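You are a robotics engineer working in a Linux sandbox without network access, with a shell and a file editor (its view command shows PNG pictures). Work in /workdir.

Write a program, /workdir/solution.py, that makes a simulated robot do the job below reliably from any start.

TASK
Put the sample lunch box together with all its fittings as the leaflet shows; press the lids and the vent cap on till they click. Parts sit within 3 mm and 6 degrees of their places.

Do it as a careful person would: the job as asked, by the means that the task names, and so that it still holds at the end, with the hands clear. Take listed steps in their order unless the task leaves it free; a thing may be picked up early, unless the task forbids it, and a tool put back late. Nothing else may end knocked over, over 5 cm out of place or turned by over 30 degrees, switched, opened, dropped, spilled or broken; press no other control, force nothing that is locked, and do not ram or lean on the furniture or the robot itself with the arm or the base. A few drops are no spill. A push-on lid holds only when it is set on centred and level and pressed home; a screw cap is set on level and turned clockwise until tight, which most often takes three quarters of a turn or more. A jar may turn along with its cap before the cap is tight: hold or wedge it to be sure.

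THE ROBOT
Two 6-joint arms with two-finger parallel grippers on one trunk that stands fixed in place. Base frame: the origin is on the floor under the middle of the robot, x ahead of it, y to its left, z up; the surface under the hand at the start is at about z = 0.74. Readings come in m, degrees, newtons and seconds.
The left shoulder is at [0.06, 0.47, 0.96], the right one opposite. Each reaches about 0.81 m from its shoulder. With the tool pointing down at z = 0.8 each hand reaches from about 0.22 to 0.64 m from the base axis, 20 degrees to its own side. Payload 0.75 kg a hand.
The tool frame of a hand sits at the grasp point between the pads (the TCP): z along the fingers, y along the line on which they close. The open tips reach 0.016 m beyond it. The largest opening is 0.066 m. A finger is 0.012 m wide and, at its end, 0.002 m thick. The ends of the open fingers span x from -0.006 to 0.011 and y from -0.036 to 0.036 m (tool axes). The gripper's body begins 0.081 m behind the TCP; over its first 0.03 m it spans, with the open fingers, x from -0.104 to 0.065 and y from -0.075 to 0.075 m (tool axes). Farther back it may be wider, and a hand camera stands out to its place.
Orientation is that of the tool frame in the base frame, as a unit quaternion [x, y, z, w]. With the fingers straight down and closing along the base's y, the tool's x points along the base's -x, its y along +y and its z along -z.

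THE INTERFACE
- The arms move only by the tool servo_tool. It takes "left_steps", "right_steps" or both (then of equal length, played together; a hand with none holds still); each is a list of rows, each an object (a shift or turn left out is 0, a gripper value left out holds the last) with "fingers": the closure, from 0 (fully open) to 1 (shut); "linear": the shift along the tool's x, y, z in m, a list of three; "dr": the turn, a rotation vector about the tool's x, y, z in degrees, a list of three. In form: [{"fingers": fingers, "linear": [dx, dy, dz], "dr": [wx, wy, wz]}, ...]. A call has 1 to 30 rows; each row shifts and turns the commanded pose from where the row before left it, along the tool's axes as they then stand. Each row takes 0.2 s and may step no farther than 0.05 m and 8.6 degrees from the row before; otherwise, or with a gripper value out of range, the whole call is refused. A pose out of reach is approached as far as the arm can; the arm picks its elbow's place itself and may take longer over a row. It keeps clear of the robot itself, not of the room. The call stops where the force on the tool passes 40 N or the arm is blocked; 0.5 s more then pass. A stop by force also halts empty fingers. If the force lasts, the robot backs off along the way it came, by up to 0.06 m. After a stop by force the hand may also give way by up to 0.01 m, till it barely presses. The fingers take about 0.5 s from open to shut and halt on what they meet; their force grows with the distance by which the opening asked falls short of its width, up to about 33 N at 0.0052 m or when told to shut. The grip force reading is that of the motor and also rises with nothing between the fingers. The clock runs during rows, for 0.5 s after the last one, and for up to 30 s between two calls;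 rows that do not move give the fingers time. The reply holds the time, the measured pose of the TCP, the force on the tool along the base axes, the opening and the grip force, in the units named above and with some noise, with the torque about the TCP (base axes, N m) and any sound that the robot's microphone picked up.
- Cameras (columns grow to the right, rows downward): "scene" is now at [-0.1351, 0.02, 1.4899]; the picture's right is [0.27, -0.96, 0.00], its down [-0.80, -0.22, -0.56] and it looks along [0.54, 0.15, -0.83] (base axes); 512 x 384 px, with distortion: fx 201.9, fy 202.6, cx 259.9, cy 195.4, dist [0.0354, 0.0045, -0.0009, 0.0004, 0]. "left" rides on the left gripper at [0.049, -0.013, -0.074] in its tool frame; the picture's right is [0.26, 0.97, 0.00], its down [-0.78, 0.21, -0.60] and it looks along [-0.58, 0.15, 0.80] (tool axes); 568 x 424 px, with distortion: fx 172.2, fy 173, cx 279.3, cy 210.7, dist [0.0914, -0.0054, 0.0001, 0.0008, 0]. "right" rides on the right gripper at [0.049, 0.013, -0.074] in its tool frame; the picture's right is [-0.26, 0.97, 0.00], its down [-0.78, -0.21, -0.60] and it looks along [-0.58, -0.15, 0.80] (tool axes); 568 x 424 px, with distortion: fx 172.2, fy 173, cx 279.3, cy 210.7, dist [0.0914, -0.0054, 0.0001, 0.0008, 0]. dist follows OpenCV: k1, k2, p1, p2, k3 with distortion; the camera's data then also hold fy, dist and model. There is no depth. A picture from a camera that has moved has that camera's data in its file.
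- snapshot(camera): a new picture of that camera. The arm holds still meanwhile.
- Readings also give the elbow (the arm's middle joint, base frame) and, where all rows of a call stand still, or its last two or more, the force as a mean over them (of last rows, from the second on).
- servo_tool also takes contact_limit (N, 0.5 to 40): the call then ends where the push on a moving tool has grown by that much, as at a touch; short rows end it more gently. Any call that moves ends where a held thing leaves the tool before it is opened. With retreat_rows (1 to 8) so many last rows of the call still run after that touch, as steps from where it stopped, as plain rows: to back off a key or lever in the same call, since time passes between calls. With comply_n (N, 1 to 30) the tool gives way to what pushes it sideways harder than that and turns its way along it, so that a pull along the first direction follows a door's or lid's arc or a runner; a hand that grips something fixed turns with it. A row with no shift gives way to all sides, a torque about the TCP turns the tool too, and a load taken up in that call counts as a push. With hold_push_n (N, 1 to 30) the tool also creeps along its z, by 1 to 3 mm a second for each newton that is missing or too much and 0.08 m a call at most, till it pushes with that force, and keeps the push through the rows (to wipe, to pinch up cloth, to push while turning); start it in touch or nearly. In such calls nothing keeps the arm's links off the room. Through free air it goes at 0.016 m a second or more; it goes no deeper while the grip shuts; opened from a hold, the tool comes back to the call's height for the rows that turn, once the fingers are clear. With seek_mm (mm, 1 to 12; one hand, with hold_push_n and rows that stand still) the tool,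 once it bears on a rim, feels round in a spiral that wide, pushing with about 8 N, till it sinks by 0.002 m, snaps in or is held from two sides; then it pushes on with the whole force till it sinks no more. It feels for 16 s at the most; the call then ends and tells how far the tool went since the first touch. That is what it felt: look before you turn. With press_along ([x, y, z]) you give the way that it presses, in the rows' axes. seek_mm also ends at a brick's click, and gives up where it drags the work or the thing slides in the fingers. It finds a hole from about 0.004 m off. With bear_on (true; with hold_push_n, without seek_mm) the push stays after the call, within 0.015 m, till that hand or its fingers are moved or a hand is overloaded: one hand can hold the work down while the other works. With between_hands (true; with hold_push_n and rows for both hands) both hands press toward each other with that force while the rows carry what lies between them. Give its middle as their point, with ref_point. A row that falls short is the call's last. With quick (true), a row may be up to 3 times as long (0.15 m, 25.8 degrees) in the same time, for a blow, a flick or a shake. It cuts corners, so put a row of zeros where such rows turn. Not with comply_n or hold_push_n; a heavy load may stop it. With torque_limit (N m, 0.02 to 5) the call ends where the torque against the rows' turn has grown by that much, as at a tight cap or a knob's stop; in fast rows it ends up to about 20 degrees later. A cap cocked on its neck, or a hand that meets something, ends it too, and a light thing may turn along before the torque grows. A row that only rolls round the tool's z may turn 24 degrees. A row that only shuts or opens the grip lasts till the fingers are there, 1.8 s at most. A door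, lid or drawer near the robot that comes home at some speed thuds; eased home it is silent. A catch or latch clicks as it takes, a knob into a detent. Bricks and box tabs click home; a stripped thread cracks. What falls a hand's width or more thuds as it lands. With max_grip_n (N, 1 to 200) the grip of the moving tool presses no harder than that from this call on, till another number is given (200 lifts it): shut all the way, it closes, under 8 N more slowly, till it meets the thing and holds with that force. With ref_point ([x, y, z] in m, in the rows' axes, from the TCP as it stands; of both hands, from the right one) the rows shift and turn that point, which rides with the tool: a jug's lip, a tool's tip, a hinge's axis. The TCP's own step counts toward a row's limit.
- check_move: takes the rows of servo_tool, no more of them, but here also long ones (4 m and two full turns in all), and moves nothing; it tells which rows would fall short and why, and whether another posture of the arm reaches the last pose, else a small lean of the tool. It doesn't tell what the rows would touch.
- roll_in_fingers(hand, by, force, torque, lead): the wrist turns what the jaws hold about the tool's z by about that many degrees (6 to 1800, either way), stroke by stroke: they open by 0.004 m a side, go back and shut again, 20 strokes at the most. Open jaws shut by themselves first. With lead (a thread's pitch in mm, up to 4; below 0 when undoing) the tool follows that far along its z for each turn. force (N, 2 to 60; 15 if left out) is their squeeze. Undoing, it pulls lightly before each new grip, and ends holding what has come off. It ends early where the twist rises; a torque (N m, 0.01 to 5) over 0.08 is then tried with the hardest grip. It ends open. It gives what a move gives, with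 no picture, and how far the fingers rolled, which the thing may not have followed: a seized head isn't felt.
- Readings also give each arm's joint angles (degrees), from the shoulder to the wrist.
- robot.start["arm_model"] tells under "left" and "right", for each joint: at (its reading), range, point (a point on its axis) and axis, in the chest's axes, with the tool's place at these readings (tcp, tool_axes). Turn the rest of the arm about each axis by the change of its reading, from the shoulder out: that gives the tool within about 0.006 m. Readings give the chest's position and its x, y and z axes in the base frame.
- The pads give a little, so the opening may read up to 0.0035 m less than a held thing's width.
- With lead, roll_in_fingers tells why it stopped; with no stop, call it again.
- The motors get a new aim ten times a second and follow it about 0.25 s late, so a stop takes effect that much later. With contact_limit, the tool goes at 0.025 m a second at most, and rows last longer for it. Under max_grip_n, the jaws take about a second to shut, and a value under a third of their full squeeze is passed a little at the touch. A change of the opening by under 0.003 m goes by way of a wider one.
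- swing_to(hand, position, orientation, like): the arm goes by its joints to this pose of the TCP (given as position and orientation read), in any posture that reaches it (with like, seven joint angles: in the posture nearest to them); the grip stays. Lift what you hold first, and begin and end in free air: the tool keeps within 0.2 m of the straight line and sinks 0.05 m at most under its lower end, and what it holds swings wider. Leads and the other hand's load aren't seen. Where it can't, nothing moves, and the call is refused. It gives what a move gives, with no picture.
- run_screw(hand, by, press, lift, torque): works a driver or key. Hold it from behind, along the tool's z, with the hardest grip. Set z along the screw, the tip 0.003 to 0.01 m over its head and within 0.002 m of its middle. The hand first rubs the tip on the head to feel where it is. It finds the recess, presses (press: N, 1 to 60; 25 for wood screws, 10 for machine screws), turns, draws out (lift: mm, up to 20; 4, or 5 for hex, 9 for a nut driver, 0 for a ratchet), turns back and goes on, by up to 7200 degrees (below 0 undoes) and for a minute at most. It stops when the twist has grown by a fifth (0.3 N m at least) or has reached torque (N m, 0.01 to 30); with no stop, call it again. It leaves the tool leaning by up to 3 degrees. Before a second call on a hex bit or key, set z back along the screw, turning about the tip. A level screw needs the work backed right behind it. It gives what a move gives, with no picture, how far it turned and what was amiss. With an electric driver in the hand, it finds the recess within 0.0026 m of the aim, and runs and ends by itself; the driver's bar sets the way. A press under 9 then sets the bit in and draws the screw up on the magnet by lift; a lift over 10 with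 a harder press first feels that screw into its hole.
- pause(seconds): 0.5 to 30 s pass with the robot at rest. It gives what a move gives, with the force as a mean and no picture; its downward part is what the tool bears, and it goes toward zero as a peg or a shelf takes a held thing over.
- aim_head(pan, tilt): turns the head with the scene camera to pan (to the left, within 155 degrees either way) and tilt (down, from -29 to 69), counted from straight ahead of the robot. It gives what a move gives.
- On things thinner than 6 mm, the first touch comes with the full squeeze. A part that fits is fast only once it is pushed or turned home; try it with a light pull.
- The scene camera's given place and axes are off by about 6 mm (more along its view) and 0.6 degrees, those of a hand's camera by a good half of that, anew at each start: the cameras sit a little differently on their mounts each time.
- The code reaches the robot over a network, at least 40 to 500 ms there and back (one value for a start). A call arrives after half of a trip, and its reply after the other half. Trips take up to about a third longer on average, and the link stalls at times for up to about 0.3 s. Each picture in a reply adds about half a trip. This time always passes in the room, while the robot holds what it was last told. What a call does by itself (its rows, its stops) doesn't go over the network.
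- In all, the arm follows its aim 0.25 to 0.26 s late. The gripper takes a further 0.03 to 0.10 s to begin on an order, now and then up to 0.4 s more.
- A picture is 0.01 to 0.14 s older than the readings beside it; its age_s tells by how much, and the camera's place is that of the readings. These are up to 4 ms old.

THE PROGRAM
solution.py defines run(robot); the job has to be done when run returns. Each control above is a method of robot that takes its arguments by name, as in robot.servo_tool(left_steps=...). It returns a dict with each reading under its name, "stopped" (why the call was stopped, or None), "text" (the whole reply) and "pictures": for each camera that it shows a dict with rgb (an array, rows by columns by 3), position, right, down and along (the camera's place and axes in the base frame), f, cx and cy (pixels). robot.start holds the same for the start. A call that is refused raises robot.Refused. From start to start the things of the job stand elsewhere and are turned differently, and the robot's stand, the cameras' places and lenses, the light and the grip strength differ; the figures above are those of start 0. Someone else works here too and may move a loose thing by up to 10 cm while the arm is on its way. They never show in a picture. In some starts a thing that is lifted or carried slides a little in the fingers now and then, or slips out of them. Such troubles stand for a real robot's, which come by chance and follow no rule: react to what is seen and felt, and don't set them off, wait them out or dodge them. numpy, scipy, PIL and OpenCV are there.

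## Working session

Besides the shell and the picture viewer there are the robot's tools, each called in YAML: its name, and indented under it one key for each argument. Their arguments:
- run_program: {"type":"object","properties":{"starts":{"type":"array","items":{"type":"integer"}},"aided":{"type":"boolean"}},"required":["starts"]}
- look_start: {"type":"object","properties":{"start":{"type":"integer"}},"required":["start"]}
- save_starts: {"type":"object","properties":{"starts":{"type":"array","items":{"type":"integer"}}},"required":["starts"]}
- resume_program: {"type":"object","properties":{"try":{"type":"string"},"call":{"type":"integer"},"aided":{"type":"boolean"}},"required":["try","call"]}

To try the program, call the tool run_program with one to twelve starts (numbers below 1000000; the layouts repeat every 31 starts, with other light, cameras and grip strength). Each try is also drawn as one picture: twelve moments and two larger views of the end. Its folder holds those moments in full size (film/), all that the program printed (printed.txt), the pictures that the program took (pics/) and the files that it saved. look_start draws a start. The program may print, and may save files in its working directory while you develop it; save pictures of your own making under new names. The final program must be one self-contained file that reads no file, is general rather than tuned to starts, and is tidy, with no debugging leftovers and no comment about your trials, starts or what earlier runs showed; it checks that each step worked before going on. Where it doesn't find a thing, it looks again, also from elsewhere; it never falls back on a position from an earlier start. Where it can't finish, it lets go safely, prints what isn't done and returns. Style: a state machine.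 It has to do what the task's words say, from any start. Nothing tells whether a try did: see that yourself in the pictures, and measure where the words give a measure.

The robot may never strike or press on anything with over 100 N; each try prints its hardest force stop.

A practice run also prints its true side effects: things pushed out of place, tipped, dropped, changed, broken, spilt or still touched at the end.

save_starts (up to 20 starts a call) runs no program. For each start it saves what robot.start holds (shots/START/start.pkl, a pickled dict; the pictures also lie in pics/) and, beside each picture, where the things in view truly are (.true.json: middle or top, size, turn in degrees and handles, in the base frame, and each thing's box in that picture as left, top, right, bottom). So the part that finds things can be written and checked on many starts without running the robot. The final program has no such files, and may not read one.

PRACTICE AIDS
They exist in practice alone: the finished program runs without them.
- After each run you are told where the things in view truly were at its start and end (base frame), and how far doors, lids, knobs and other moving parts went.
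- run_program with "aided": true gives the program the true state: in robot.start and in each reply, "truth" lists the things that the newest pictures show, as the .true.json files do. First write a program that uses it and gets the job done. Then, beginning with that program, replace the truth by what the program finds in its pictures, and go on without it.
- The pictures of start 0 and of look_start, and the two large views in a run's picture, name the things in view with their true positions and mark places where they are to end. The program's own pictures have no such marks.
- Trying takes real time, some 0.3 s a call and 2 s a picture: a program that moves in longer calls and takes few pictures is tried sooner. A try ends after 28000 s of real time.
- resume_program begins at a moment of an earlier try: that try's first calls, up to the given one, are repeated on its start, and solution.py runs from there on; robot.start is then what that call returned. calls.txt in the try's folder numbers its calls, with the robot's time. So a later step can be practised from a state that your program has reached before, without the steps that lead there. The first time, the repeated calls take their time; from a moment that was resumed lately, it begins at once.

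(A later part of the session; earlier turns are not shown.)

```bash
cd /workdir && ls && ls src exp runs && wc -l src/* && cat mk.sh && cat src/a_geometry.py src/b_shapes.py src/c_parts.py
```

```text
ba.py
ba2.py
bundle.py
cols.py
core.py
exp
fitarm.py
fitbox.py
fitbox2.py
fitfing.py
fitfing2.py
fitshape.py
fric.py
geo.py
leaf.py
mk.sh
mont.py
off.py
pics
reg.py
runs
shots
solution.py
src
start0
t.py
t2.py
tab.py
up.py
v
exp:
c_parts_param.py
common.py
t1.py
t2.py
t3.py

runs:
002_start1
004_start1
005_start1
006_start10
006_start3
006_start41
007_start3
008_start3
009_start3
010_start3
011_start26
011_start8
012_start4

src:
a_geometry.py
b_shapes.py
base0.py
c_parts.py
d_vision.py
e_kinematics.py
f_arm.py
g_room.py
h_calibration.py
i_planning.py
  106 src/a_geometry.py
  119 src/b_shapes.py
   37 src/base0.py
  178 src/c_parts.py
  218 src/d_vision.py
   69 src/e_kinematics.py
  111 src/f_arm.py
   53 src/g_room.py
   46 src/h_calibration.py
   30 src/i_planning.py
  967 total
#!/bin/bash
cd /workdir; cat src/[a-y]_*.py "$@" > solution.py; python3 -c "import solution"
"""Puts the sample lunch box together as its leaflet shows.

Lengths are in mm and angles in degrees; a pose is a 4x4 matrix. The arms read their
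poses only roughly, so each one is first calibrated with its own camera, and every grasp
and every placing is then guided by fitting the outlines of the parts to its pictures.
"""
import itertools
from collections import namedtuple

import cv2
import numpy as np
from scipy.ndimage import gaussian_filter1d
from scipy.optimize import least_squares
from scipy.spatial import ConvexHull
from scipy.spatial.transform import Rotation

# ---------------------------------------------------------------- geometry

TABLE = 740.0
X, Y, Z = np.eye(3)
norm = np.linalg.norm


def unit(vectors):
    vectors = np.asarray(vectors, float)
    return vectors / (norm(vectors, axis=-1, keepdims=True) + 1e-12)


def wrap(angle):
    return (angle + 180) % 360 - 180


def turn(vector):
    """The rotation matrix of a rotation vector."""
    return cv2.Rodrigues(np.radians(np.asarray(vector, float)))[0]


def turn_vector(rotation):
    return Rotation.from_matrix(rotation).as_rotvec(degrees=True)


def pose_of(rotation, position):
    pose = np.eye(4)
    pose[:3, :3], pose[:3, 3] = rotation, position
    return pose


def shift(x=0.0, y=0.0, z=0.0):
    return pose_of(np.eye(3), (x, y, z))


def spin(axis, angle):
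    return pose_of(turn(axis * angle), 0)


def inverse(pose):
    return pose_of(pose[:3, :3].T, -pose[:3, :3].T @ pose[:3, 3])


def carry(pose, points):
    return np.asarray(points, float) @ pose[:3, :3].T + pose[:3, 3]


def from_twist(twist):
    return pose_of(turn(twist[3:]), twist[:3])


def to_twist(pose):
    return np.r_[pose[:3, 3], turn_vector(pose[:3, :3])]


def apart(a, b):
    """The distance and the angle between two poses."""
    twist = to_twist(inverse(a) @ b)
    return norm(twist[:3]), norm(twist[3:])


def between(a, b, share):
    return a @ from_twist(share * to_twist(inverse(a) @ b))


def heading(vector):
    return np.degrees(np.arctan2(vector[1], vector[0]))


def angle_between(a, b):
    return np.degrees(np.arccos(np.clip((unit(a) * unit(b)).sum(-1), -1, 1)))


def on_table(x, y, yaw=0.0):
    return pose_of(turn(Z * yaw), (x, y, TABLE))


def cross_matrix(v):
    return np.array([[0, -v[2], v[1]], [v[2], 0, -v[0]], [-v[1], v[0], 0]])


def adjoint(pose):
    """Maps a small twist in the frame `pose` to the same motion in its parent frame."""
    rotation = pose[:3, :3]
    lever = np.radians(cross_matrix(pose[:3, 3]) @ rotation)
    return np.block([[rotation, lever], [np.zeros((3, 3)), rotation]])


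def spread(*sigmas):
    return np.diag(np.square(sigmas, dtype=float))


# ---------------------------------------------------------------- shapes

class Solid:
    """A convex piece of a thing."""

    def __init__(self, corners):
        self.corners = np.array(corners, float)
        self.hull = ConvexHull(self.corners)
        planes = np.unique(self.hull.equations.round(6), axis=0)
        self.normals, self.offsets = planes[:, :3], planes[:, 3]

    def gap(self, points):
        """How far points lie outside (below zero: inside)."""
        return (points @ self.normals.T + self.offsets).max(-1)

    def crossing(self, eye, points):
        """Where the rays from the eye enter and leave, with 1 at the points."""
        slope = (points - eye) @ self.normals.T
        slope[abs(slope) < 1e-9] = 1e-9
        at = -(self.normals @ eye + self.offsets + 0.1) / slope
        return np.where(slope < 0, at, 0).max(1), np.where(slope > 0, at, np.inf).min(1)

    def edges(self, pitch):
        """Samples along the edges: point, tangent and the normals of both faces."""
        rows, planes = [], self.hull.equations[:, :3]
        for face, others in enumerate(self.hull.neighbors):
            for corner, other in enumerate(others):
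                if other > face and planes[face] @ planes[other] < 0.9999:
                    a, b = self.corners[np.delete(self.hull.simplices[face], corner)]
                    rows.append(edge(a, b, planes[face], planes[other], pitch))
        return np.concatenate(rows)


def edge(a, b, first, second, pitch):
    a, b = np.array(a, float), np.array(b, float)
    count = max(1, round(norm(b - a) / pitch))
    return np.array([[a + (b - a) * (i + 0.5) / count, unit(b - a), first, second] for i in range(count)])


def ring(centre, radius, count, level=Z, side=1):
    """Samples of a level circular edge whose wall faces outward (side 1) or inward (-1)."""
    radials = [turn(Z * 360 * i / count) @ X for i in range(count)]
    return np.array([[centre + radius * out, np.cross(Z, out), level, side * out] for out in radials])


def block(xs, ys, zs):
    return Solid(list(itertools.product(xs, ys, zs)))


def loft(*sections):
    """A solid along x through the given (x, half width, bottom, top) sections."""
    return Solid([(x, y, z) for x, half, *heights in sections for y in (-half, half) for z in heights])


def drum(*levels, sides=32, middle=0.0, stretch=1.0):
    """A solid of revolution through the given (radius, height) levels."""
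    angles = np.arange(sides) * 2 * np.pi / sides
    return Solid([(middle + stretch * r * np.cos(a), r * np.sin(a), z) for r, z in levels for a in angles])


COLOUR_EDGE, BRIGHT_EDGE, DARK_EDGE, ANY_EDGE = range(4)
Outline = namedtuple("Outline", "points tangents inward kinds")


class Shape:
    """A thing's solids and the edges by which it is recognised."""

    def __init__(self, colour, solids, edges=None, marks=()):
        self.colour, self.solids = colour, solids
        self.edges = np.concatenate([*(edges or [self.open_edges()]), *marks])
        self.corners = np.concatenate([solid.corners for solid in solids])
        self.middle = (self.corners.min(0) + self.corners.max(0)) / 2
        self.radius = norm(self.corners - self.middle, axis=1).max()

    def open_edges(self):
        """The edges of the solids, without those where one solid joins another."""
        edges = np.concatenate([solid.edges(2.0) for solid in self.solids])
        for one, other in ((2, 3), (3, 2)):
            a, b = edges[:, one], edges[:, other]
            along_face = unit(a * (a * b).sum(1, keepdims=True) - b)
            edges = edges[self.gap(edges[:, 0] + 0.3 * a + 0.1 * along_face) > 0]
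        return edges

    def gap(self, points):
        return np.min([solid.gap(points) for solid in self.solids], axis=0)

    def cover(self, eye, points):
        """Which points this shape hides from the eye, and which it stands behind."""
        front, back = np.zeros((2, len(points)), bool)
        for solid in self.solids:
            enter, leave = solid.crossing(eye, points)
            front |= (enter < leave) & (enter < 1)
            back |= (enter < leave) & (enter >= 1)
        return front, back

    def outline(self, eye, up):
        """The edges that show from the eye, each with the kind of contrast to expect."""
        points, tangents, first, second = self.edges.transpose(1, 0, 2)
        sight = unit(eye - points)
        facing_first, facing_second = (first * sight).sum(1), (second * sight).sum(1)
        border = (facing_first > 0) != (facing_second > 0)
        crease = (np.minimum(facing_first, facing_second) > 0.2) & (abs((first - second) @ up) > 0.6)
        swap = np.where(border, facing_second > 0, second @ up > first @ up)[:, None]
        face, other = np.where(swap, second, first), np.where(swap, first, second)
        inward = np.where(border[:, None], -unit(face + other), unit(face * (face * other).sum(1, keepdims=True) - other))
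        keep = np.flatnonzero(border | crease)
        hidden, backed = self.cover(eye, points[keep])
        lit, outer = (face @ up > 0.7)[keep], border[keep] & ~backed
        if self.colour == "black":
            kinds, usable = np.full(len(keep), DARK_EDGE), outer
        elif self.colour == "white":
            kinds, usable = np.where(lit, BRIGHT_EDGE, ANY_EDGE), lit | outer
        else:
            kinds, usable = np.where(outer, COLOUR_EDGE, BRIGHT_EDGE), lit | outer
        usable = usable & ~hidden
        keep = keep[usable]
        return Outline(points[keep], tangents[keep], inward[keep], kinds[usable])


# ---------------------------------------------------------------- the hand

WIDEST = 66.0
# Sections of a finger in the tool frame: z, both ends in x, and both faces counted from the pad.
FINGER = [(16, -1.7, 7.6, 0.0, 2.35), (-21.2, -15.1, 15.4, 3.8, 18.1), (-36, -20.4, 22, 5.25, 24.5),
          (-57.5, -28.2, 22, 7.4, 27), (-81, -28, 18, 7.4, 27)]


def finger_sections(side, opening):
    return np.array([[(x, side * (opening / 2 + out), z) for x, out in
                      ((back, inner), (front, inner), (front, outer), (back, outer))]
                     for z, back, front, inner, outer in FINGER])


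def fingers_shape(opening):
    solids, edges = [], []
    for side in (-1, 1):
        sections = finger_sections(side, opening)
        solids += [Solid(np.concatenate(sections[:2])), Solid(np.concatenate(sections[1:]))]
        edges += [edge(sections[0, 0], sections[3, 0], -side * Y, -X, 2.5)[1:-1],
                  edge(sections[0, 2], sections[1, 2], side * Y, X, 1.5)[1:-5],
                  edge(sections[0, 0], sections[0, 1], -side * Y, Z, 1.5)[1:-1]]
    return Shape("black", solids, edges)


def hand_points(opening):
    """Points on the fingers, and on a box with some room around the gripper's body and camera."""
    points = []
    for side in (-1, 1):
        sections = finger_sections(side, opening)
        rims = np.concatenate([np.linspace(a, b, count, endpoint=False)
                               for a, b, count in zip(sections, sections[1:], (9, 3, 3, 2))])
        points.append(np.linspace(rims, np.roll(rims, -1, 1), 3, endpoint=False).reshape(-1, 3))
    body = np.array(list(itertools.product(np.linspace(-110, 72, 13), np.linspace(-80, 80, 11), (-72, -120))))
    body[body[:, 0] > 25, 2] += 12
    return np.concatenate(points + [body[(body[:, 2] > -100) | (abs(body[:, :2] - (-19, 0)) > (90, 79)).any(1)]])


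Grasp = namedtuple("Grasp", "pose width cost")


def pinches(point, across, inward, width, sweep=50, leans=(0,), cost=0):
    """Grasps that close along `across`, with the tips as deep as `point`, tilted in many ways."""
    grasps = []
    for side, tilt, lean in itertools.product((1, -1), range(-sweep, sweep + 1, 5), leans):
        upright = pose_of(np.c_[np.cross(side * across, inward), side * across, inward], point)
        corner = 4.5 * np.cos(np.radians(tilt)) + 4.7 * abs(np.sin(np.radians(tilt)))
        pose = upright @ shift(z=-corner) @ spin(X, lean) @ spin(Y, tilt) @ shift(-2.9, 0, -11.5)
        grasps.append(Grasp(pose, width, cost + (tilt / 15) ** 2 + 2 * abs(lean)))
    return grasps


# ---------------------------------------------------------------- the kit

SAME = np.eye(4)
TWOFOLD = [SAME, spin(Z, 180)]
ROUND = [spin(Z, angle) for angle in range(0, 360, 10)]


class Thing:
    """A thing on the table, on another thing or in a hand.

    `turns` leave it looking the same, `lies` are the ways it can rest on the table, and it
    belongs at `seat` on `base`, which it begins to touch `lead` above that place.
    """

    def __init__(self, name, shape, turns=(SAME,), lies=(SAME,), grasps=(), base=None, seat=None, lead=0.0):
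        self.name, self.shape, self.turns, self.grasps = name, shape, np.array(turns), grasps
        self.lies = [SAME if lie is SAME else self.grounded(lie) for lie in lies]
        self.base, self.seat, self.lead = base, seat, lead
        self.carrier = self.local = None

    def grounded(self, attitude):
        middle = carry(attitude, self.shape.middle)
        return shift(-middle[0], -middle[1], -carry(attitude, self.shape.corners)[:, 2].min()) @ attitude

    @property
    def pose(self):
        return self.local if self.carrier is None else self.carrier.pose @ self.local

    @pose.setter
    def pose(self, pose):
        self.local = pose if self.carrier is None else inverse(self.carrier.pose) @ pose

    def ride(self, carrier, pose):
        self.carrier = carrier
        self.pose = pose

    @property
    def goal(self):
        return self.base.pose @ self.seat


def box_shape():
    half_x, half_y, top, wall = 94.65, 62.65, 61.8, 2.4
    solids = [block((-half_x, half_x), (-half_y, half_y), (1.4, 3)), block((86, 92.5), (-6, 6), (3, 38))]
    edges = []
    for side in (-1, 1):
        solids += [block((-half_x, half_x), (side * half_y, side * (half_y - wall)), (1.4, top)),
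                   block((side * half_x, side * (half_x - wall)), (-half_y, half_y), (1.4, top))]
        solids += [block((end * 87, end * 92.5), (side * 28.7, side * 31.7), (3, 51)) for end in (-1, 1)]
        for out, half, along in ((side * Y, half_y, X * (half_x - 7)), (side * X, half_x, Y * (half_y - 7))):
            for middle, first, second in ((out * half + Z * top, Z, out), (out * (half - wall) + Z * top, Z, -out),
                                          (out * half + Z * 1.4, -Z, out)):
                edges.append(edge(middle - along, middle + along, first, second, 2.0))
        seat = np.array([51, side * 29, 9])
        edges += [ring(seat, 18.5, 36, side=-1), ring(seat, 21.4, 36)]
    return Shape("green", solids, edges)


def grooved_divider(box):
    shape = Shape("white", [block((-59.4, 59.4), (-2, 2), (0, 35))]
                  + [block((side * 2.5, side * 5.5), (2, 7), (12, 33)) for side in (-1, 1)])
    grasps = []
    for x in (-40, -28, -17, 17, 28, 40):
        grasps += pinches((x, 0, 24), Y, -Z, 4, cost=abs(x) / 8)
        grasps += pinches((x, -1.7, 17.5), Z, -Y, 35) + pinches((x, 4.5, 17.5), Z, Y, 35)
    return Thing("grooved divider", shape, lies=(SAME, spin(X, 90), spin(X, -90)), grasps=grasps,
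                 base=box, seat=shift(8, 0, 3) @ spin(Z, 90), lead=59)


def short_divider(box):
    grasps = [grasp for x in (-30, -15, 0, 15, 30) for grasp in pinches((x, 0, 24), Y, -Z, 4, cost=abs(x) / 8)]
    grasps += [grasp for x in (-30, 30) for grasp in pinches((x, -1.7, 17.5), Z, -Y, 35)]
    return Thing("short divider", Shape("yellow", [block((-48.6, 48.6), (-2, 2), (0, 34.8))]), TWOFOLD,
                 (SAME, spin(X, 90)), grasps, box, shift(-43, 0, 3), lead=59)


def pot(box, colour, y):
    shape = Shape(colour, [drum((17.9, 1.5), (17.9, 28))], marks=[ring(28 * Z, 16.3, 32, side=-1)])
    return Thing(colour + " pot", shape, ROUND, grasps=pinches((0, 0, 18), Y, -Z, 36), base=box,
                 seat=shift(51, y, 3), lead=6)


def pot_lid(base):
    shape = Shape(base.shape.colour, [drum((20.4, 0.3), (20.4, 10.6), (19.3, 11.6))])
    return Thing(base.name + " lid", shape, ROUND, grasps=pinches((0, 0, 3), Y, -Z, 41), base=base,
                 seat=shift(z=20), lead=8)


def cutlery_rest(box):
    solids = [block((-90.6, 90.6), (-28, 28), (1, 3)), block((-73, 73), (-1.2, 1.2), (3, 9))]
    for side in (-1, 1):
        solids += [block((side * 73, side * 90.6), (-28, 28), (3, 9)), block((-73, 73), (side * 25.9, side * 28), (3, 9))]
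    grasps = [grasp for x in range(-75, 76, 25) for grasp in pinches((x, 0, 1.5), Y, -Z, 56, cost=abs(x) / 8)]
    return Thing("cutlery rest", Shape("white", solids), TWOFOLD, grasps=grasps, base=box, seat=shift(z=38), lead=24)


def cutlery(name, colour, head, rest, y):
    handle = Solid([(x, side * half, z) for x in (-68.5, 10.4) for side in (-1, 1)
                    for half, z in ((4.9, 0.3), (5.95, 1.3), (5.95, 12), (4.85, 13))])
    grasps = [grasp for x in (-50, -35, -20, -5) for grasp in pinches((x, 0, 4.6), Y, -Z, 12, cost=abs(x + 17) / 6)]
    return Thing(name, Shape(colour, [handle] + head), grasps=grasps, base=rest, seat=shift(0, y, 3), lead=6)


def box_lid(box):
    shape = Shape("green", [block((-98.6, 98.6), (-66.7, 66.7), (0.6, 8.8)), drum((20.5, 8.8), (20.5, 26)),
                            drum((4, 26), (4, 35.1), sides=12)])
    grasps = [grasp for angle in range(0, 180, 15) for grasp in pinches((0, 0, 13), turn(Z * angle) @ Y, -Z, 41, 60)]
    return Thing("box lid", shape, TWOFOLD, grasps=grasps, base=box, seat=shift(z=56), lead=6)


def vent_cap(lid):
    shape = Shape("red", [drum((9.85, 0.3), (9.85, 15), (8.75, 16))])
    return Thing("vent cap", shape, ROUND, grasps=pinches((0, 0, 5), Y, -Z, 20), base=lid, seat=shift(z=26), lead=9)


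def fittings(box):
    """The parts that go into and onto the box, in the leaflet's order."""
    pots = [pot(box, "orange", -29), pot(box, "purple", 29)]
    rest, lid = cutlery_rest(box), box_lid(box)
    spoon = cutlery("spoon", "blue", [loft((10.4, 5.1, 1, 11.3), (38, 4, 1, 5.5)), drum(
        (5.7, 1), (11.35, 6), (11.35, 7), sides=20, middle=51.2, stretch=1.65)], rest, -13.6)
    fork = cutlery("fork", "pink", [loft((10.4, 5.2, 1, 11.9), (33.2, 4.2, 1, 5.2)), loft(
        (33.2, 4.2, 1, 5.2), (42.6, 10.2, 1, 5.2), (70.1, 10.2, 1, 5.2))], rest, 13.6)
    return [grooved_divider(box), short_divider(box), *pots, *map(pot_lid, pots), rest, spoon, fork, lid, vent_cap(lid)]
```

```bash
cd /workdir && cat src/d_vision.py src/e_kinematics.py src/f_arm.py
```

```text
# ---------------------------------------------------------------- pictures

# Colours as shares of the table top's red, green and blue, which takes out a camera's cast.
COLOURS = {name: np.array(value, np.float32) for name, value in {
    "table": (1.0, 1.0, 1.0), "white": (1.28, 1.34, 1.44), "wood": (0.88, 0.73, 0.60),
    "green": (0.75, 0.97, 0.94), "orange": (1.25, 0.68, 0.29), "purple": (0.70, 0.54, 1.02),
    "yellow": (0.68, 0.56, 0.19), "pink": (1.22, 0.75, 0.96), "blue": (0.54, 0.88, 1.35),
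    "red": (1.04, 0.26, 0.25), "black": (0.25, 0.26, 0.28)}.items()}

Fit = namedtuple("Fit", "pose support count covariance")


def sample(image, pixels, method=cv2.INTER_LINEAR):
    """The image's values at an array of (column, row) places."""
    grid = np.asarray(pixels, np.float32)
    flat = grid.reshape(-1, grid.shape[-2], 2)
    values = cv2.remap(image, flat[..., 0], flat[..., 1], method, borderMode=cv2.BORDER_REPLICATE)
    return values.reshape(grid.shape[:-1] + image.shape[2:])


def off_colour(rgb, colour):
    """What is left of pixels when every shade of one colour is taken out."""
    colour = unit(colour).astype(np.float32)
    return norm(rgb - (rgb @ colour)[..., None] * colour, axis=-1)


def camera_pose(picture):
    left, _, right = np.linalg.svd(np.array([picture["right"], picture["down"], picture["along"]], float).T)
    return pose_of(left @ right, 1000 * np.array(picture["position"]))


class View:
    """One picture with its lens, its camera's pose and what stands in its way."""

    def __init__(self, picture, pose, blinds=(), tint=None):
        self.picture, self.pose = picture, pose
        self.focal = np.array([picture["f"], picture.get("fy", picture["f"])])
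        self.centre = np.array([picture["cx"], picture["cy"]]) - 0.5
        self.distortion = np.array(picture.get("dist", np.zeros(5)), float)
        raw = np.asarray(picture["rgb"], np.float32)
        self.size = np.array(raw.shape[1::-1])
        self.masked = np.zeros(raw.shape[:2], np.uint8)
        for shape, place in blinds:
            self.masked |= self.silhouette(shape, place, 3)
        self.tint = self.table_tint(raw) if tint is None else tint
        self.rgb = raw / self.tint

    def table_tint(self, raw):
        grid = np.stack(np.meshgrid(np.arange(280, 680, 6), np.arange(-300, 340, 6), TABLE), -1).reshape(-1, 3)
        pixels = self.pixels(grid)
        values = sample(cv2.blur(raw, (3, 3)), pixels[self.shows(pixels)])
        values = values[values.mean(1) > 0.7 * np.percentile(values.mean(1), 80)]
        for limit in (6, 3, 2):
            values = values[angle_between(values, np.median(values, axis=0)) < limit]
        return np.median(values, axis=0)

    def project(self, points):
        """The pixels of points given in the camera's frame."""
        flat = np.clip(points[..., :2] / np.maximum(points[..., 2:], 1e-3), -2.2, 2.2)
        x, y = flat[..., 0], flat[..., 1]
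        k1, k2, p1, p2, _ = self.distortion
        r2 = x * x + y * y
        gain = 1 + r2 * (k1 + k2 * r2) + 2 * (p1 * y + p2 * x)
        return np.stack([x * gain + p2 * r2, y * gain + p1 * r2], -1) * self.focal + self.centre

    def pixels(self, points):
        return self.project(carry(inverse(self.pose), points))

    def rays(self, pixels):
        lens = np.array([[self.focal[0], 0, self.centre[0]], [0, self.focal[1], self.centre[1]], [0, 0, 1]])
        pixels = np.asarray(pixels, float).reshape(-1, 1, 2)
        flat = cv2.undistortPointsIter(pixels, lens, self.distortion, None, None, (3, 30, 1e-6))[:, 0]
        return np.c_[flat, np.ones(len(flat))] @ self.pose[:3, :3].T

    def on_level(self, pixels, height):
        rays, eye = self.rays(pixels), self.pose[:3, 3]
        return eye + rays * ((height - eye[2]) / np.minimum(rays[:, 2], -1e-3))[:, None]

    def shows(self, pixels):
        inside = ((pixels > 3) & (pixels < self.size - 4)).all(-1)
        whole = np.clip(pixels, 0, self.size - 1).round().astype(int)
        return inside & (self.masked[whole[..., 1], whole[..., 0]] == 0)

    def silhouette(self, shape, pose, grow=0):
        mask = np.zeros_like(self.masked)
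        for solid in shape.solids:
            points = carry(inverse(self.pose) @ pose, solid.corners)
            flat = (points[:, :2] / np.maximum(points[:, 2:], 3)).astype(np.float32)
            rim = cv2.convexHull(flat)[:, 0]
            rim = np.concatenate(np.linspace(rim, np.roll(rim, -1, 0), 8, endpoint=False, axis=1))
            cv2.fillPoly(mask, [self.project(np.c_[rim, np.ones(len(rim))]).round().astype(np.int32)], 1)
        return cv2.dilate(mask, np.ones((2 * grow + 1,) * 2, np.uint8)) if grow else mask


class Matcher:
    """Fits a shape's pose to the edges in one view."""

    def __init__(self, view, shape, others=()):
        self.view, self.shape = view, shape
        self.others = others
        self.colour = COLOURS[shape.colour]

    def visible(self, pose):
        """The outline's points that show, with their pixels, outward normals and kinds."""
        view, eye = self.view, self.view.pose[:3, 3]
        outline = self.shape.outline(carry(inverse(pose), eye), pose[2, :3])
        points = carry(pose, outline.points)
        pixels = view.pixels(points)
        along = view.pixels(points + 0.1 * outline.tangents @ pose[:3, :3].T) - pixels
        inward = view.pixels(points + 0.1 * outline.inward @ pose[:3, :3].T) - pixels
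        normals = unit(along[:, ::-1] * (1, -1))
        normals *= -np.sign((normals * inward).sum(1, keepdims=True))
        keep = view.shows(pixels)
        for shape, place in self.others:
            back = inverse(place)
            for reach in (-1.5, 1.5):
                beside = points[keep] + reach * outline.inward[keep] @ pose[:3, :3].T
                keep[keep] = ~shape.cover(carry(back, eye), carry(back, beside))[0]
        keep = np.flatnonzero(keep)
        cells = np.c_[pixels[keep] // 2.5, normals[keep].round()]
        keep = keep[np.unique(cells, axis=0, return_index=True)[1]]
        return outline.points[keep], pixels[keep], normals[keep], outline.kinds[keep]

    def edge_offsets(self, pixels, normals, kinds, reach):
        """How far along each normal the picture's edge lies, and how clear it is (0 to 1)."""
        steps = np.arange(-reach - 2, reach + 2.1, 0.5)
        sideways = normals[:, ::-1] * (1, -1)
        line = pixels[:, None] + steps[:, None] * normals[:, None]
        profile = np.mean([sample(self.view.rgb, line + k * sideways[:, None], cv2.INTER_CUBIC)
                           for k in (-1.5, -0.5, 0.5, 1.5)], axis=0)
        slope = 2 * gaussian_filter1d(profile, 1.3, axis=1, order=1)
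        foreign = 2 * gaussian_filter1d(off_colour(profile, self.colour), 1.5, axis=1, order=1)
        vivid = off_colour(np.ones(3, np.float32), self.colour)
        response = np.choose(kinds[:, None], [foreign / (0.02 + 0.1 * vivid), -slope.mean(2) / 0.07,
                                              slope.mean(2) / 0.1, norm(slope, axis=2) / 0.12])
        peaks = np.zeros_like(response)
        middle = response[:, 1:-1]
        peaks[:, 1:-1] = np.where((middle >= response[:, :-2]) & (middle > response[:, 2:]), middle.clip(0), 0)
        peaks *= abs(steps) <= reach
        best = (peaks * np.exp(-(steps / reach) ** 2)).argmax(1).clip(1, len(steps) - 2)
        rows = np.arange(len(pixels))
        before, at, after = (response[rows, best + k] for k in (-1, 0, 1))
        offsets = steps[best] + 0.5 * np.clip(0.5 * (before - after) / (before - 2 * at + after - 1e-9), -1, 1)
        return offsets, np.clip(1.5 * peaks[rows, best] - 0.3, 0, 1)

    def jacobian(self, pose, points, normals):
        seen = inverse(self.view.pose) @ pose
        base = self.view.project(carry(seen, points))
        moved = [self.view.project(carry(seen @ from_twist(0.01 * step), points)) for step in np.eye(6)]
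        return np.stack([((pixels - base) * normals).sum(1) / 0.01 for pixels in moved], 1)

    def search(self, guess, covariance, tries=4):
        """Likely poses within the covariance, by a random search from coarse to fine."""
        points, pixels, normals, kinds = self.visible(guess)
        if len(points) < 8:
            return []
        jacobian = self.jacobian(guess, points, normals)
        doubt = np.sqrt(np.median(((jacobian @ covariance) * jacobian).sum(1)))
        random = np.random.default_rng(0)
        chosen = random.permutation(len(points))[:140]
        low = np.maximum(pixels.min(0) - 4 * doubt - 10, 0).astype(int)
        high = np.minimum(pixels.max(0) + 4 * doubt + 10, self.view.size).astype(int)
        points, normals, kinds = points[chosen], normals[chosen], kinds[chosen]
        window = np.s_[low[1]:high[1], low[0]:high[0]]
        rgb = cv2.GaussianBlur(self.view.rgb[window], (0, 0), 0.7)
        vivid = off_colour(unit(np.ones(3)), self.colour)
        foreign = np.minimum(off_colour(rgb, self.colour) / (norm(rgb, axis=2) + 0.05) / max(vivid, 0.1), 1)
        layers = np.dstack([foreign, 2.5 * np.log(rgb.mean(2) + 0.2)]).astype(np.float32)
        clear = 1.0 - self.view.masked[window].astype(np.float32)
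        seen, root = inverse(self.view.pose) @ guess, np.linalg.cholesky(covariance)
        draws = random.normal(size=(1200, 6)) * 1.2
        for blur in np.geomspace(np.clip(0.6 * doubt, 1.2, 7), 0.9, 5):
            weight = cv2.GaussianBlur(clear, (0, 0), blur)[..., None] + 1e-3
            soft = cv2.GaussianBlur(layers * clear[..., None], (0, 0), blur) / weight
            slopes = np.stack([cv2.Sobel(soft, -1, 1, 0), cv2.Sobel(soft, -1, 0, 1)], -1) * (np.hypot(blur, 1) / 8)
            slopes *= clear[..., None, None] / (norm(slopes, axis=-1, keepdims=True) + 0.12)
            slopes[[0, -1]] = slopes[:, [0, -1]] = 0
            twists = draws @ root.T
            turned = points @ Rotation.from_rotvec(twists[:, 3:], degrees=True).as_matrix().transpose(0, 2, 1)
            spots = self.view.project(carry(seen, turned + twists[:, None, :3])).round().astype(int)
            spots = np.clip(spots - low, 0, high - low - 1)
            rise = (slopes[spots[..., 1], spots[..., 0], np.minimum(kinds, 1)] * normals).sum(-1)
            rise = np.where(kinds == ANY_EDGE, abs(rise), np.where(kinds == BRIGHT_EDGE, -rise, rise))
            best = draws[np.argsort(0.003 * (draws ** 2).sum(1) - rise.clip(-0.1).mean(1))[:30]]
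            draws = np.r_[best, best[random.integers(0, 30, 450)]
                          + random.multivariate_normal(np.zeros(6), 0.4 * np.cov(best.T), 450)]
        return [guess @ from_twist(root @ draw) for draw in best[:5 * tries:5]]

    def refine(self, pose, guess, covariance, reaches=(3.5, 2.5, 1.5)):
        """The pose near `pose` that best suits both the edges and the guess."""
        stiffness = np.linalg.inv(covariance)
        for reach in reaches:
            points, pixels, normals, kinds = self.visible(pose)
            if len(points) < 8:
                return Fit(guess, 0.0, 0, covariance)
            offsets, clearness = self.edge_offsets(pixels, normals, kinds, reach)
            jacobian, strayed = self.jacobian(pose, points, normals), to_twist(inverse(guess) @ pose)
            trust = clearness * np.where(kinds == BRIGHT_EDGE, 0.6, 1) / (0.3 + 0.003 * len(points))
            step = np.zeros(6)
            for scale in np.geomspace(reach, max(0.2 * reach, 0.45), 6):
                weights = trust / (1 + ((offsets - jacobian @ step) / scale) ** 2) ** 2
                information = jacobian.T @ (jacobian * weights[:, None]) + stiffness
                step = np.linalg.solve(information, jacobian.T @ (weights * offsets) - stiffness @ strayed)
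            pose = pose @ from_twist(step)
        agreement = np.minimum(2 * clearness, 1) * np.exp(-0.5 * ((offsets - jacobian @ step) / 0.7) ** 2)
        return Fit(pose, agreement.mean(), len(points), np.linalg.inv(information))

    def fit(self, guess, covariance):
        stiffness = np.linalg.inv(covariance)

        def merit(fit):
            strayed = to_twist(inverse(guess) @ fit.pose)
            return fit.support - 0.004 * strayed @ stiffness @ strayed

        starts = [guess] + self.search(guess, covariance, 2)
        return max((self.refine(start, guess, covariance) for start in starts), key=merit)


# ---------------------------------------------------------------- kinematics

class Linkage:
    """An arm's six joints: swivel, shoulder, elbow, forearm roll, wrist pitch and tool roll."""

    LOW = np.array([-150, -80, 31, -150, 14, -166])
    HIGH = np.array([150, 75, 155, 150, 118, 166])

    def __init__(self, model, chest):
        points = 1000 * np.array(model["point"])
        side = model["axis"][0][2]
        self.signs = np.array([side, 1, 1, side, 1, side])
        angles = self.signed(model["at"])
        self.shoulder = 1000 * np.array(chest) + points[1]
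        self.upper = (turn(Z * angles[0]) @ turn(Y * angles[1])).T @ (points[3] - points[1]) * (1, 0, 1)
        self.fore = norm(points[5] - points[3])
        self.hand = norm(1000 * np.array(model["tcp"]) - points[5])

    def signed(self, readings):
        return np.delete(readings, 2) * self.signs

    def frames(self, angles):
        """The tool's pose, and each joint's axis and a point on it."""
        rotation, rotations = np.eye(3), []
        for axis, angle in zip((Z, Y, Y, Z, Y, Z), angles):
            rotation = rotation @ turn(axis * angle)
            rotations.append(rotation)
        elbow = self.shoulder + rotations[1] @ self.upper
        wrist = elbow + rotations[2][:, 2] * self.fore
        axes = np.array([r[:, i] for r, i in zip(rotations, (2, 1, 1, 2, 1, 2))])
        points = np.array([self.shoulder, self.shoulder, elbow, wrist, wrist, wrist])
        return pose_of(rotation, wrist + rotation[:, 2] * self.hand), axes, points

    def tool(self, angles):
        return self.frames(angles)[0]

    def jacobian(self, angles):
        """The tool's shift and turn, along the base axes, for a degree of each joint."""
        tool, axes, points = self.frames(angles)
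        return np.c_[np.radians(np.cross(axes, tool[:3, 3] - points)), axes].T

    def angles(self, tools):
        """The joint angles for one or many tool poses; out of reach, the elbow comes out straight."""
        x, y, z = np.moveaxis(tools[..., :3, 3] - tools[..., :3, 2] * self.hand - self.shoulder, -1, 0)
        upper, crook = norm(self.upper), np.arctan2(self.upper[0], self.upper[2])
        stretch = (x * x + y * y + z * z - upper ** 2 - self.fore ** 2) / (2 * upper * self.fore)
        bend = np.arccos(np.clip(stretch, -1, 1))
        swivel = np.arctan2(y, x)
        slope = np.arctan2(np.hypot(x, y), z) - np.arctan2(self.fore * np.sin(bend), upper + self.fore * np.cos(bend))
        across = np.stack([-np.sin(swivel), np.cos(swivel), 0 * swivel], -1)
        along = np.cross(across, Z) * np.sin(slope + bend)[..., None] + Z * np.cos(slope + bend)[..., None]
        rest = np.stack([np.cross(across, along), across, along], -2) @ tools[..., :3, :3]
        return np.degrees(np.stack([swivel, slope - crook, bend + crook, np.arctan2(rest[..., 1, 2], rest[..., 0, 2]),
                                    np.arccos(np.clip(rest[..., 2, 2], -1, 1)),
                                    np.arctan2(rest[..., 2, 1], -rest[..., 2, 0])], -1))

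    def margin(self, angles):
        """How far the nearest joint limit is."""
        return np.minimum(angles - self.LOW, self.HIGH - angles).min(-1)

    def lags(self, angles):
        """Where friction and weight leave each joint, from its command, as it falls and as it rises."""
        tool, axes, points = self.frames(angles)
        outward = np.cross(axes[1], Z)
        shoulder, elbow = ((tool[:3, 3] + points[3]) / 2 - points[1:3]) @ outward / 1000
        return np.array([[0.31, 3.87 * shoulder, 3.5 * elbow, 0.22, 0.3, 0.3],
                         [-0.31, 0.88 * shoulder, 2.9 * elbow - 0.85, -0.22, -0.1, -0.3]])


# ---------------------------------------------------------------- the arms

class Trouble(Exception):
    """A step has not worked."""


class Arm:
    """Moves one arm by true poses, making up for its joints' offsets and friction."""

    STIFFNESS = np.radians([90, 265, 227, 100, 100, 50])

    def __init__(self, robot, side):
        self.robot, self.side = robot, side
        self.linkage = Linkage(robot.start["arm_model"][side], robot.start["chest position"])
        self.outward = np.sign(self.linkage.shoulder[1])
        self.offsets = np.zeros(6)
        self.learned = np.zeros((2, 6))
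        self.command = self.tint = None
        self.anchored = False
        self.read(robot.start)
        self.given_mount = inverse(self.pose) @ camera_pose(robot.start["pictures"][side])
        self.mount = self.given_mount

    def read(self, reply):
        side = self.side
        rough = self.linkage.signed(np.array(reply[side + "_joint angles"]))
        tool = self.linkage.tool(rough)
        rotation = Rotation.from_quat(reply[side + "_orientation"]).as_matrix()
        miss = np.r_[1000 * np.array(reply[side + "_position"]) - tool[:3, 3], turn_vector(rotation @ tool[:3, :3].T)]
        jacobian = self.linkage.jacobian(rough)
        self.angles = rough + np.linalg.solve(jacobian.T @ jacobian + 4 * np.eye(6), jacobian.T @ miss)
        self.opening = 1000 * reply[side + "_grip_width"]
        self.force = np.array(reply[side + "_force"])
        self.reply = reply

    @property
    def pose(self):
        return self.linkage.tool(self.angles + self.offsets)

    def angles_for(self, poses):
        return self.linkage.angles(poses) - self.offsets

    def look(self):
        picture = self.robot.snapshot(camera=self.side)["pictures"][self.side]
        self.angles = self.linkage.angles(camera_pose(picture) @ inverse(self.given_mount))
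        return self.view_of(picture, self.opening)

    def view_of(self, picture, opening):
        angles = self.linkage.angles(camera_pose(picture) @ inverse(self.given_mount))
        tool = self.linkage.tool(angles + self.offsets)
        view = View(picture, tool @ self.mount, [(fingers_shape(opening), tool)], self.tint)
        self.tint = view.tint
        return view

    def swing(self, angles):
        """A move by the joints, after which the command is known exactly."""
        command = self.linkage.tool(angles - self.linkage.lags(angles).mean(0))
        self.read(self.robot.swing_to(hand=self.side, position=(command[:3, 3] / 1000).tolist(),
                                      orientation=Rotation.from_matrix(command[:3, :3]).as_quat().tolist()))
        self.command, self.anchored = command, True

    def send(self, commands, opening=None, **options):
        """Plays commanded joint angles as rows."""
        poses = [self.command]
        for angles in commands:
            start, goal = poses[-1], self.linkage.tool(angles)
            count = int(max(np.array(apart(start, goal)) / (48, 8.4))) + 1
            poses += [between(start, goal, (i + 1) / count) for i in range(count)]
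        twists = [to_twist(inverse(a) @ b) for a, b in zip(poses, poses[1:])]
        rows = [{"linear": (twist[:3] / 1000).tolist(), "dr": twist[3:].tolist()} for twist in twists]
        if opening is not None:
            rows[0]["fingers"] = float(np.clip(1 - opening / WIDEST, 0, 1))
        for first in range(0, len(rows), 30):
            self.read(self.robot.servo_tool(**{self.side + "_steps": rows[first:first + 30]}, **options))
        self.command = poses[-1]

    def follow(self, path, opening=None, learn=False):
        """Goes through joint angles, one row each, and comes to rest in the middle of the friction band."""
        commands, before = [], self.angles
        for angles in path:
            lags = self.linkage.lags(angles) + self.learned
            rising = np.clip(0.5 + (angles - before) * len(path) / 0.24, 0, 1)
            commands.append(angles - lags[0] * (1 - rising) - lags[1] * rising)
            before = angles
        self.send(commands + commands[-1:] + [before - lags.mean(0)], opening)
        if learn:
            miss = np.clip(self.angles - before, -0.25, 0.25)
            self.learned = np.clip(self.learned + 0.3 * miss * np.array([1 - rising, rising]) ** 2, -0.6, 0.6)

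    def line(self, goal, pace=20.0, **options):
        """Goes straight to a pose, by `pace` mm a row."""
        start = self.pose
        distance, angle = apart(start, goal)
        shares = eased(int(max(distance, 5 * angle) / pace) + 2)
        self.follow([self.angles_for(between(start, goal, share)) for share in shares], **options)

    def through(self, corners, **options):
        """Goes by the joints through a list of joint angles."""
        path, start = [], self.angles
        for goal in corners:
            count = int(max(abs(goal - start) / (4, 3.5, 4.5, 6, 6, 6.5))) + 1
            path += [start + share * (goal - start) for share in eased(count)]
            start = goal
        self.follow(path, **options)


def eased(count):
    shares = np.linspace(0, 1, count + 1)[1:]
    return (shares + np.sin(shares * np.pi / 2) ** 2) / 2
```

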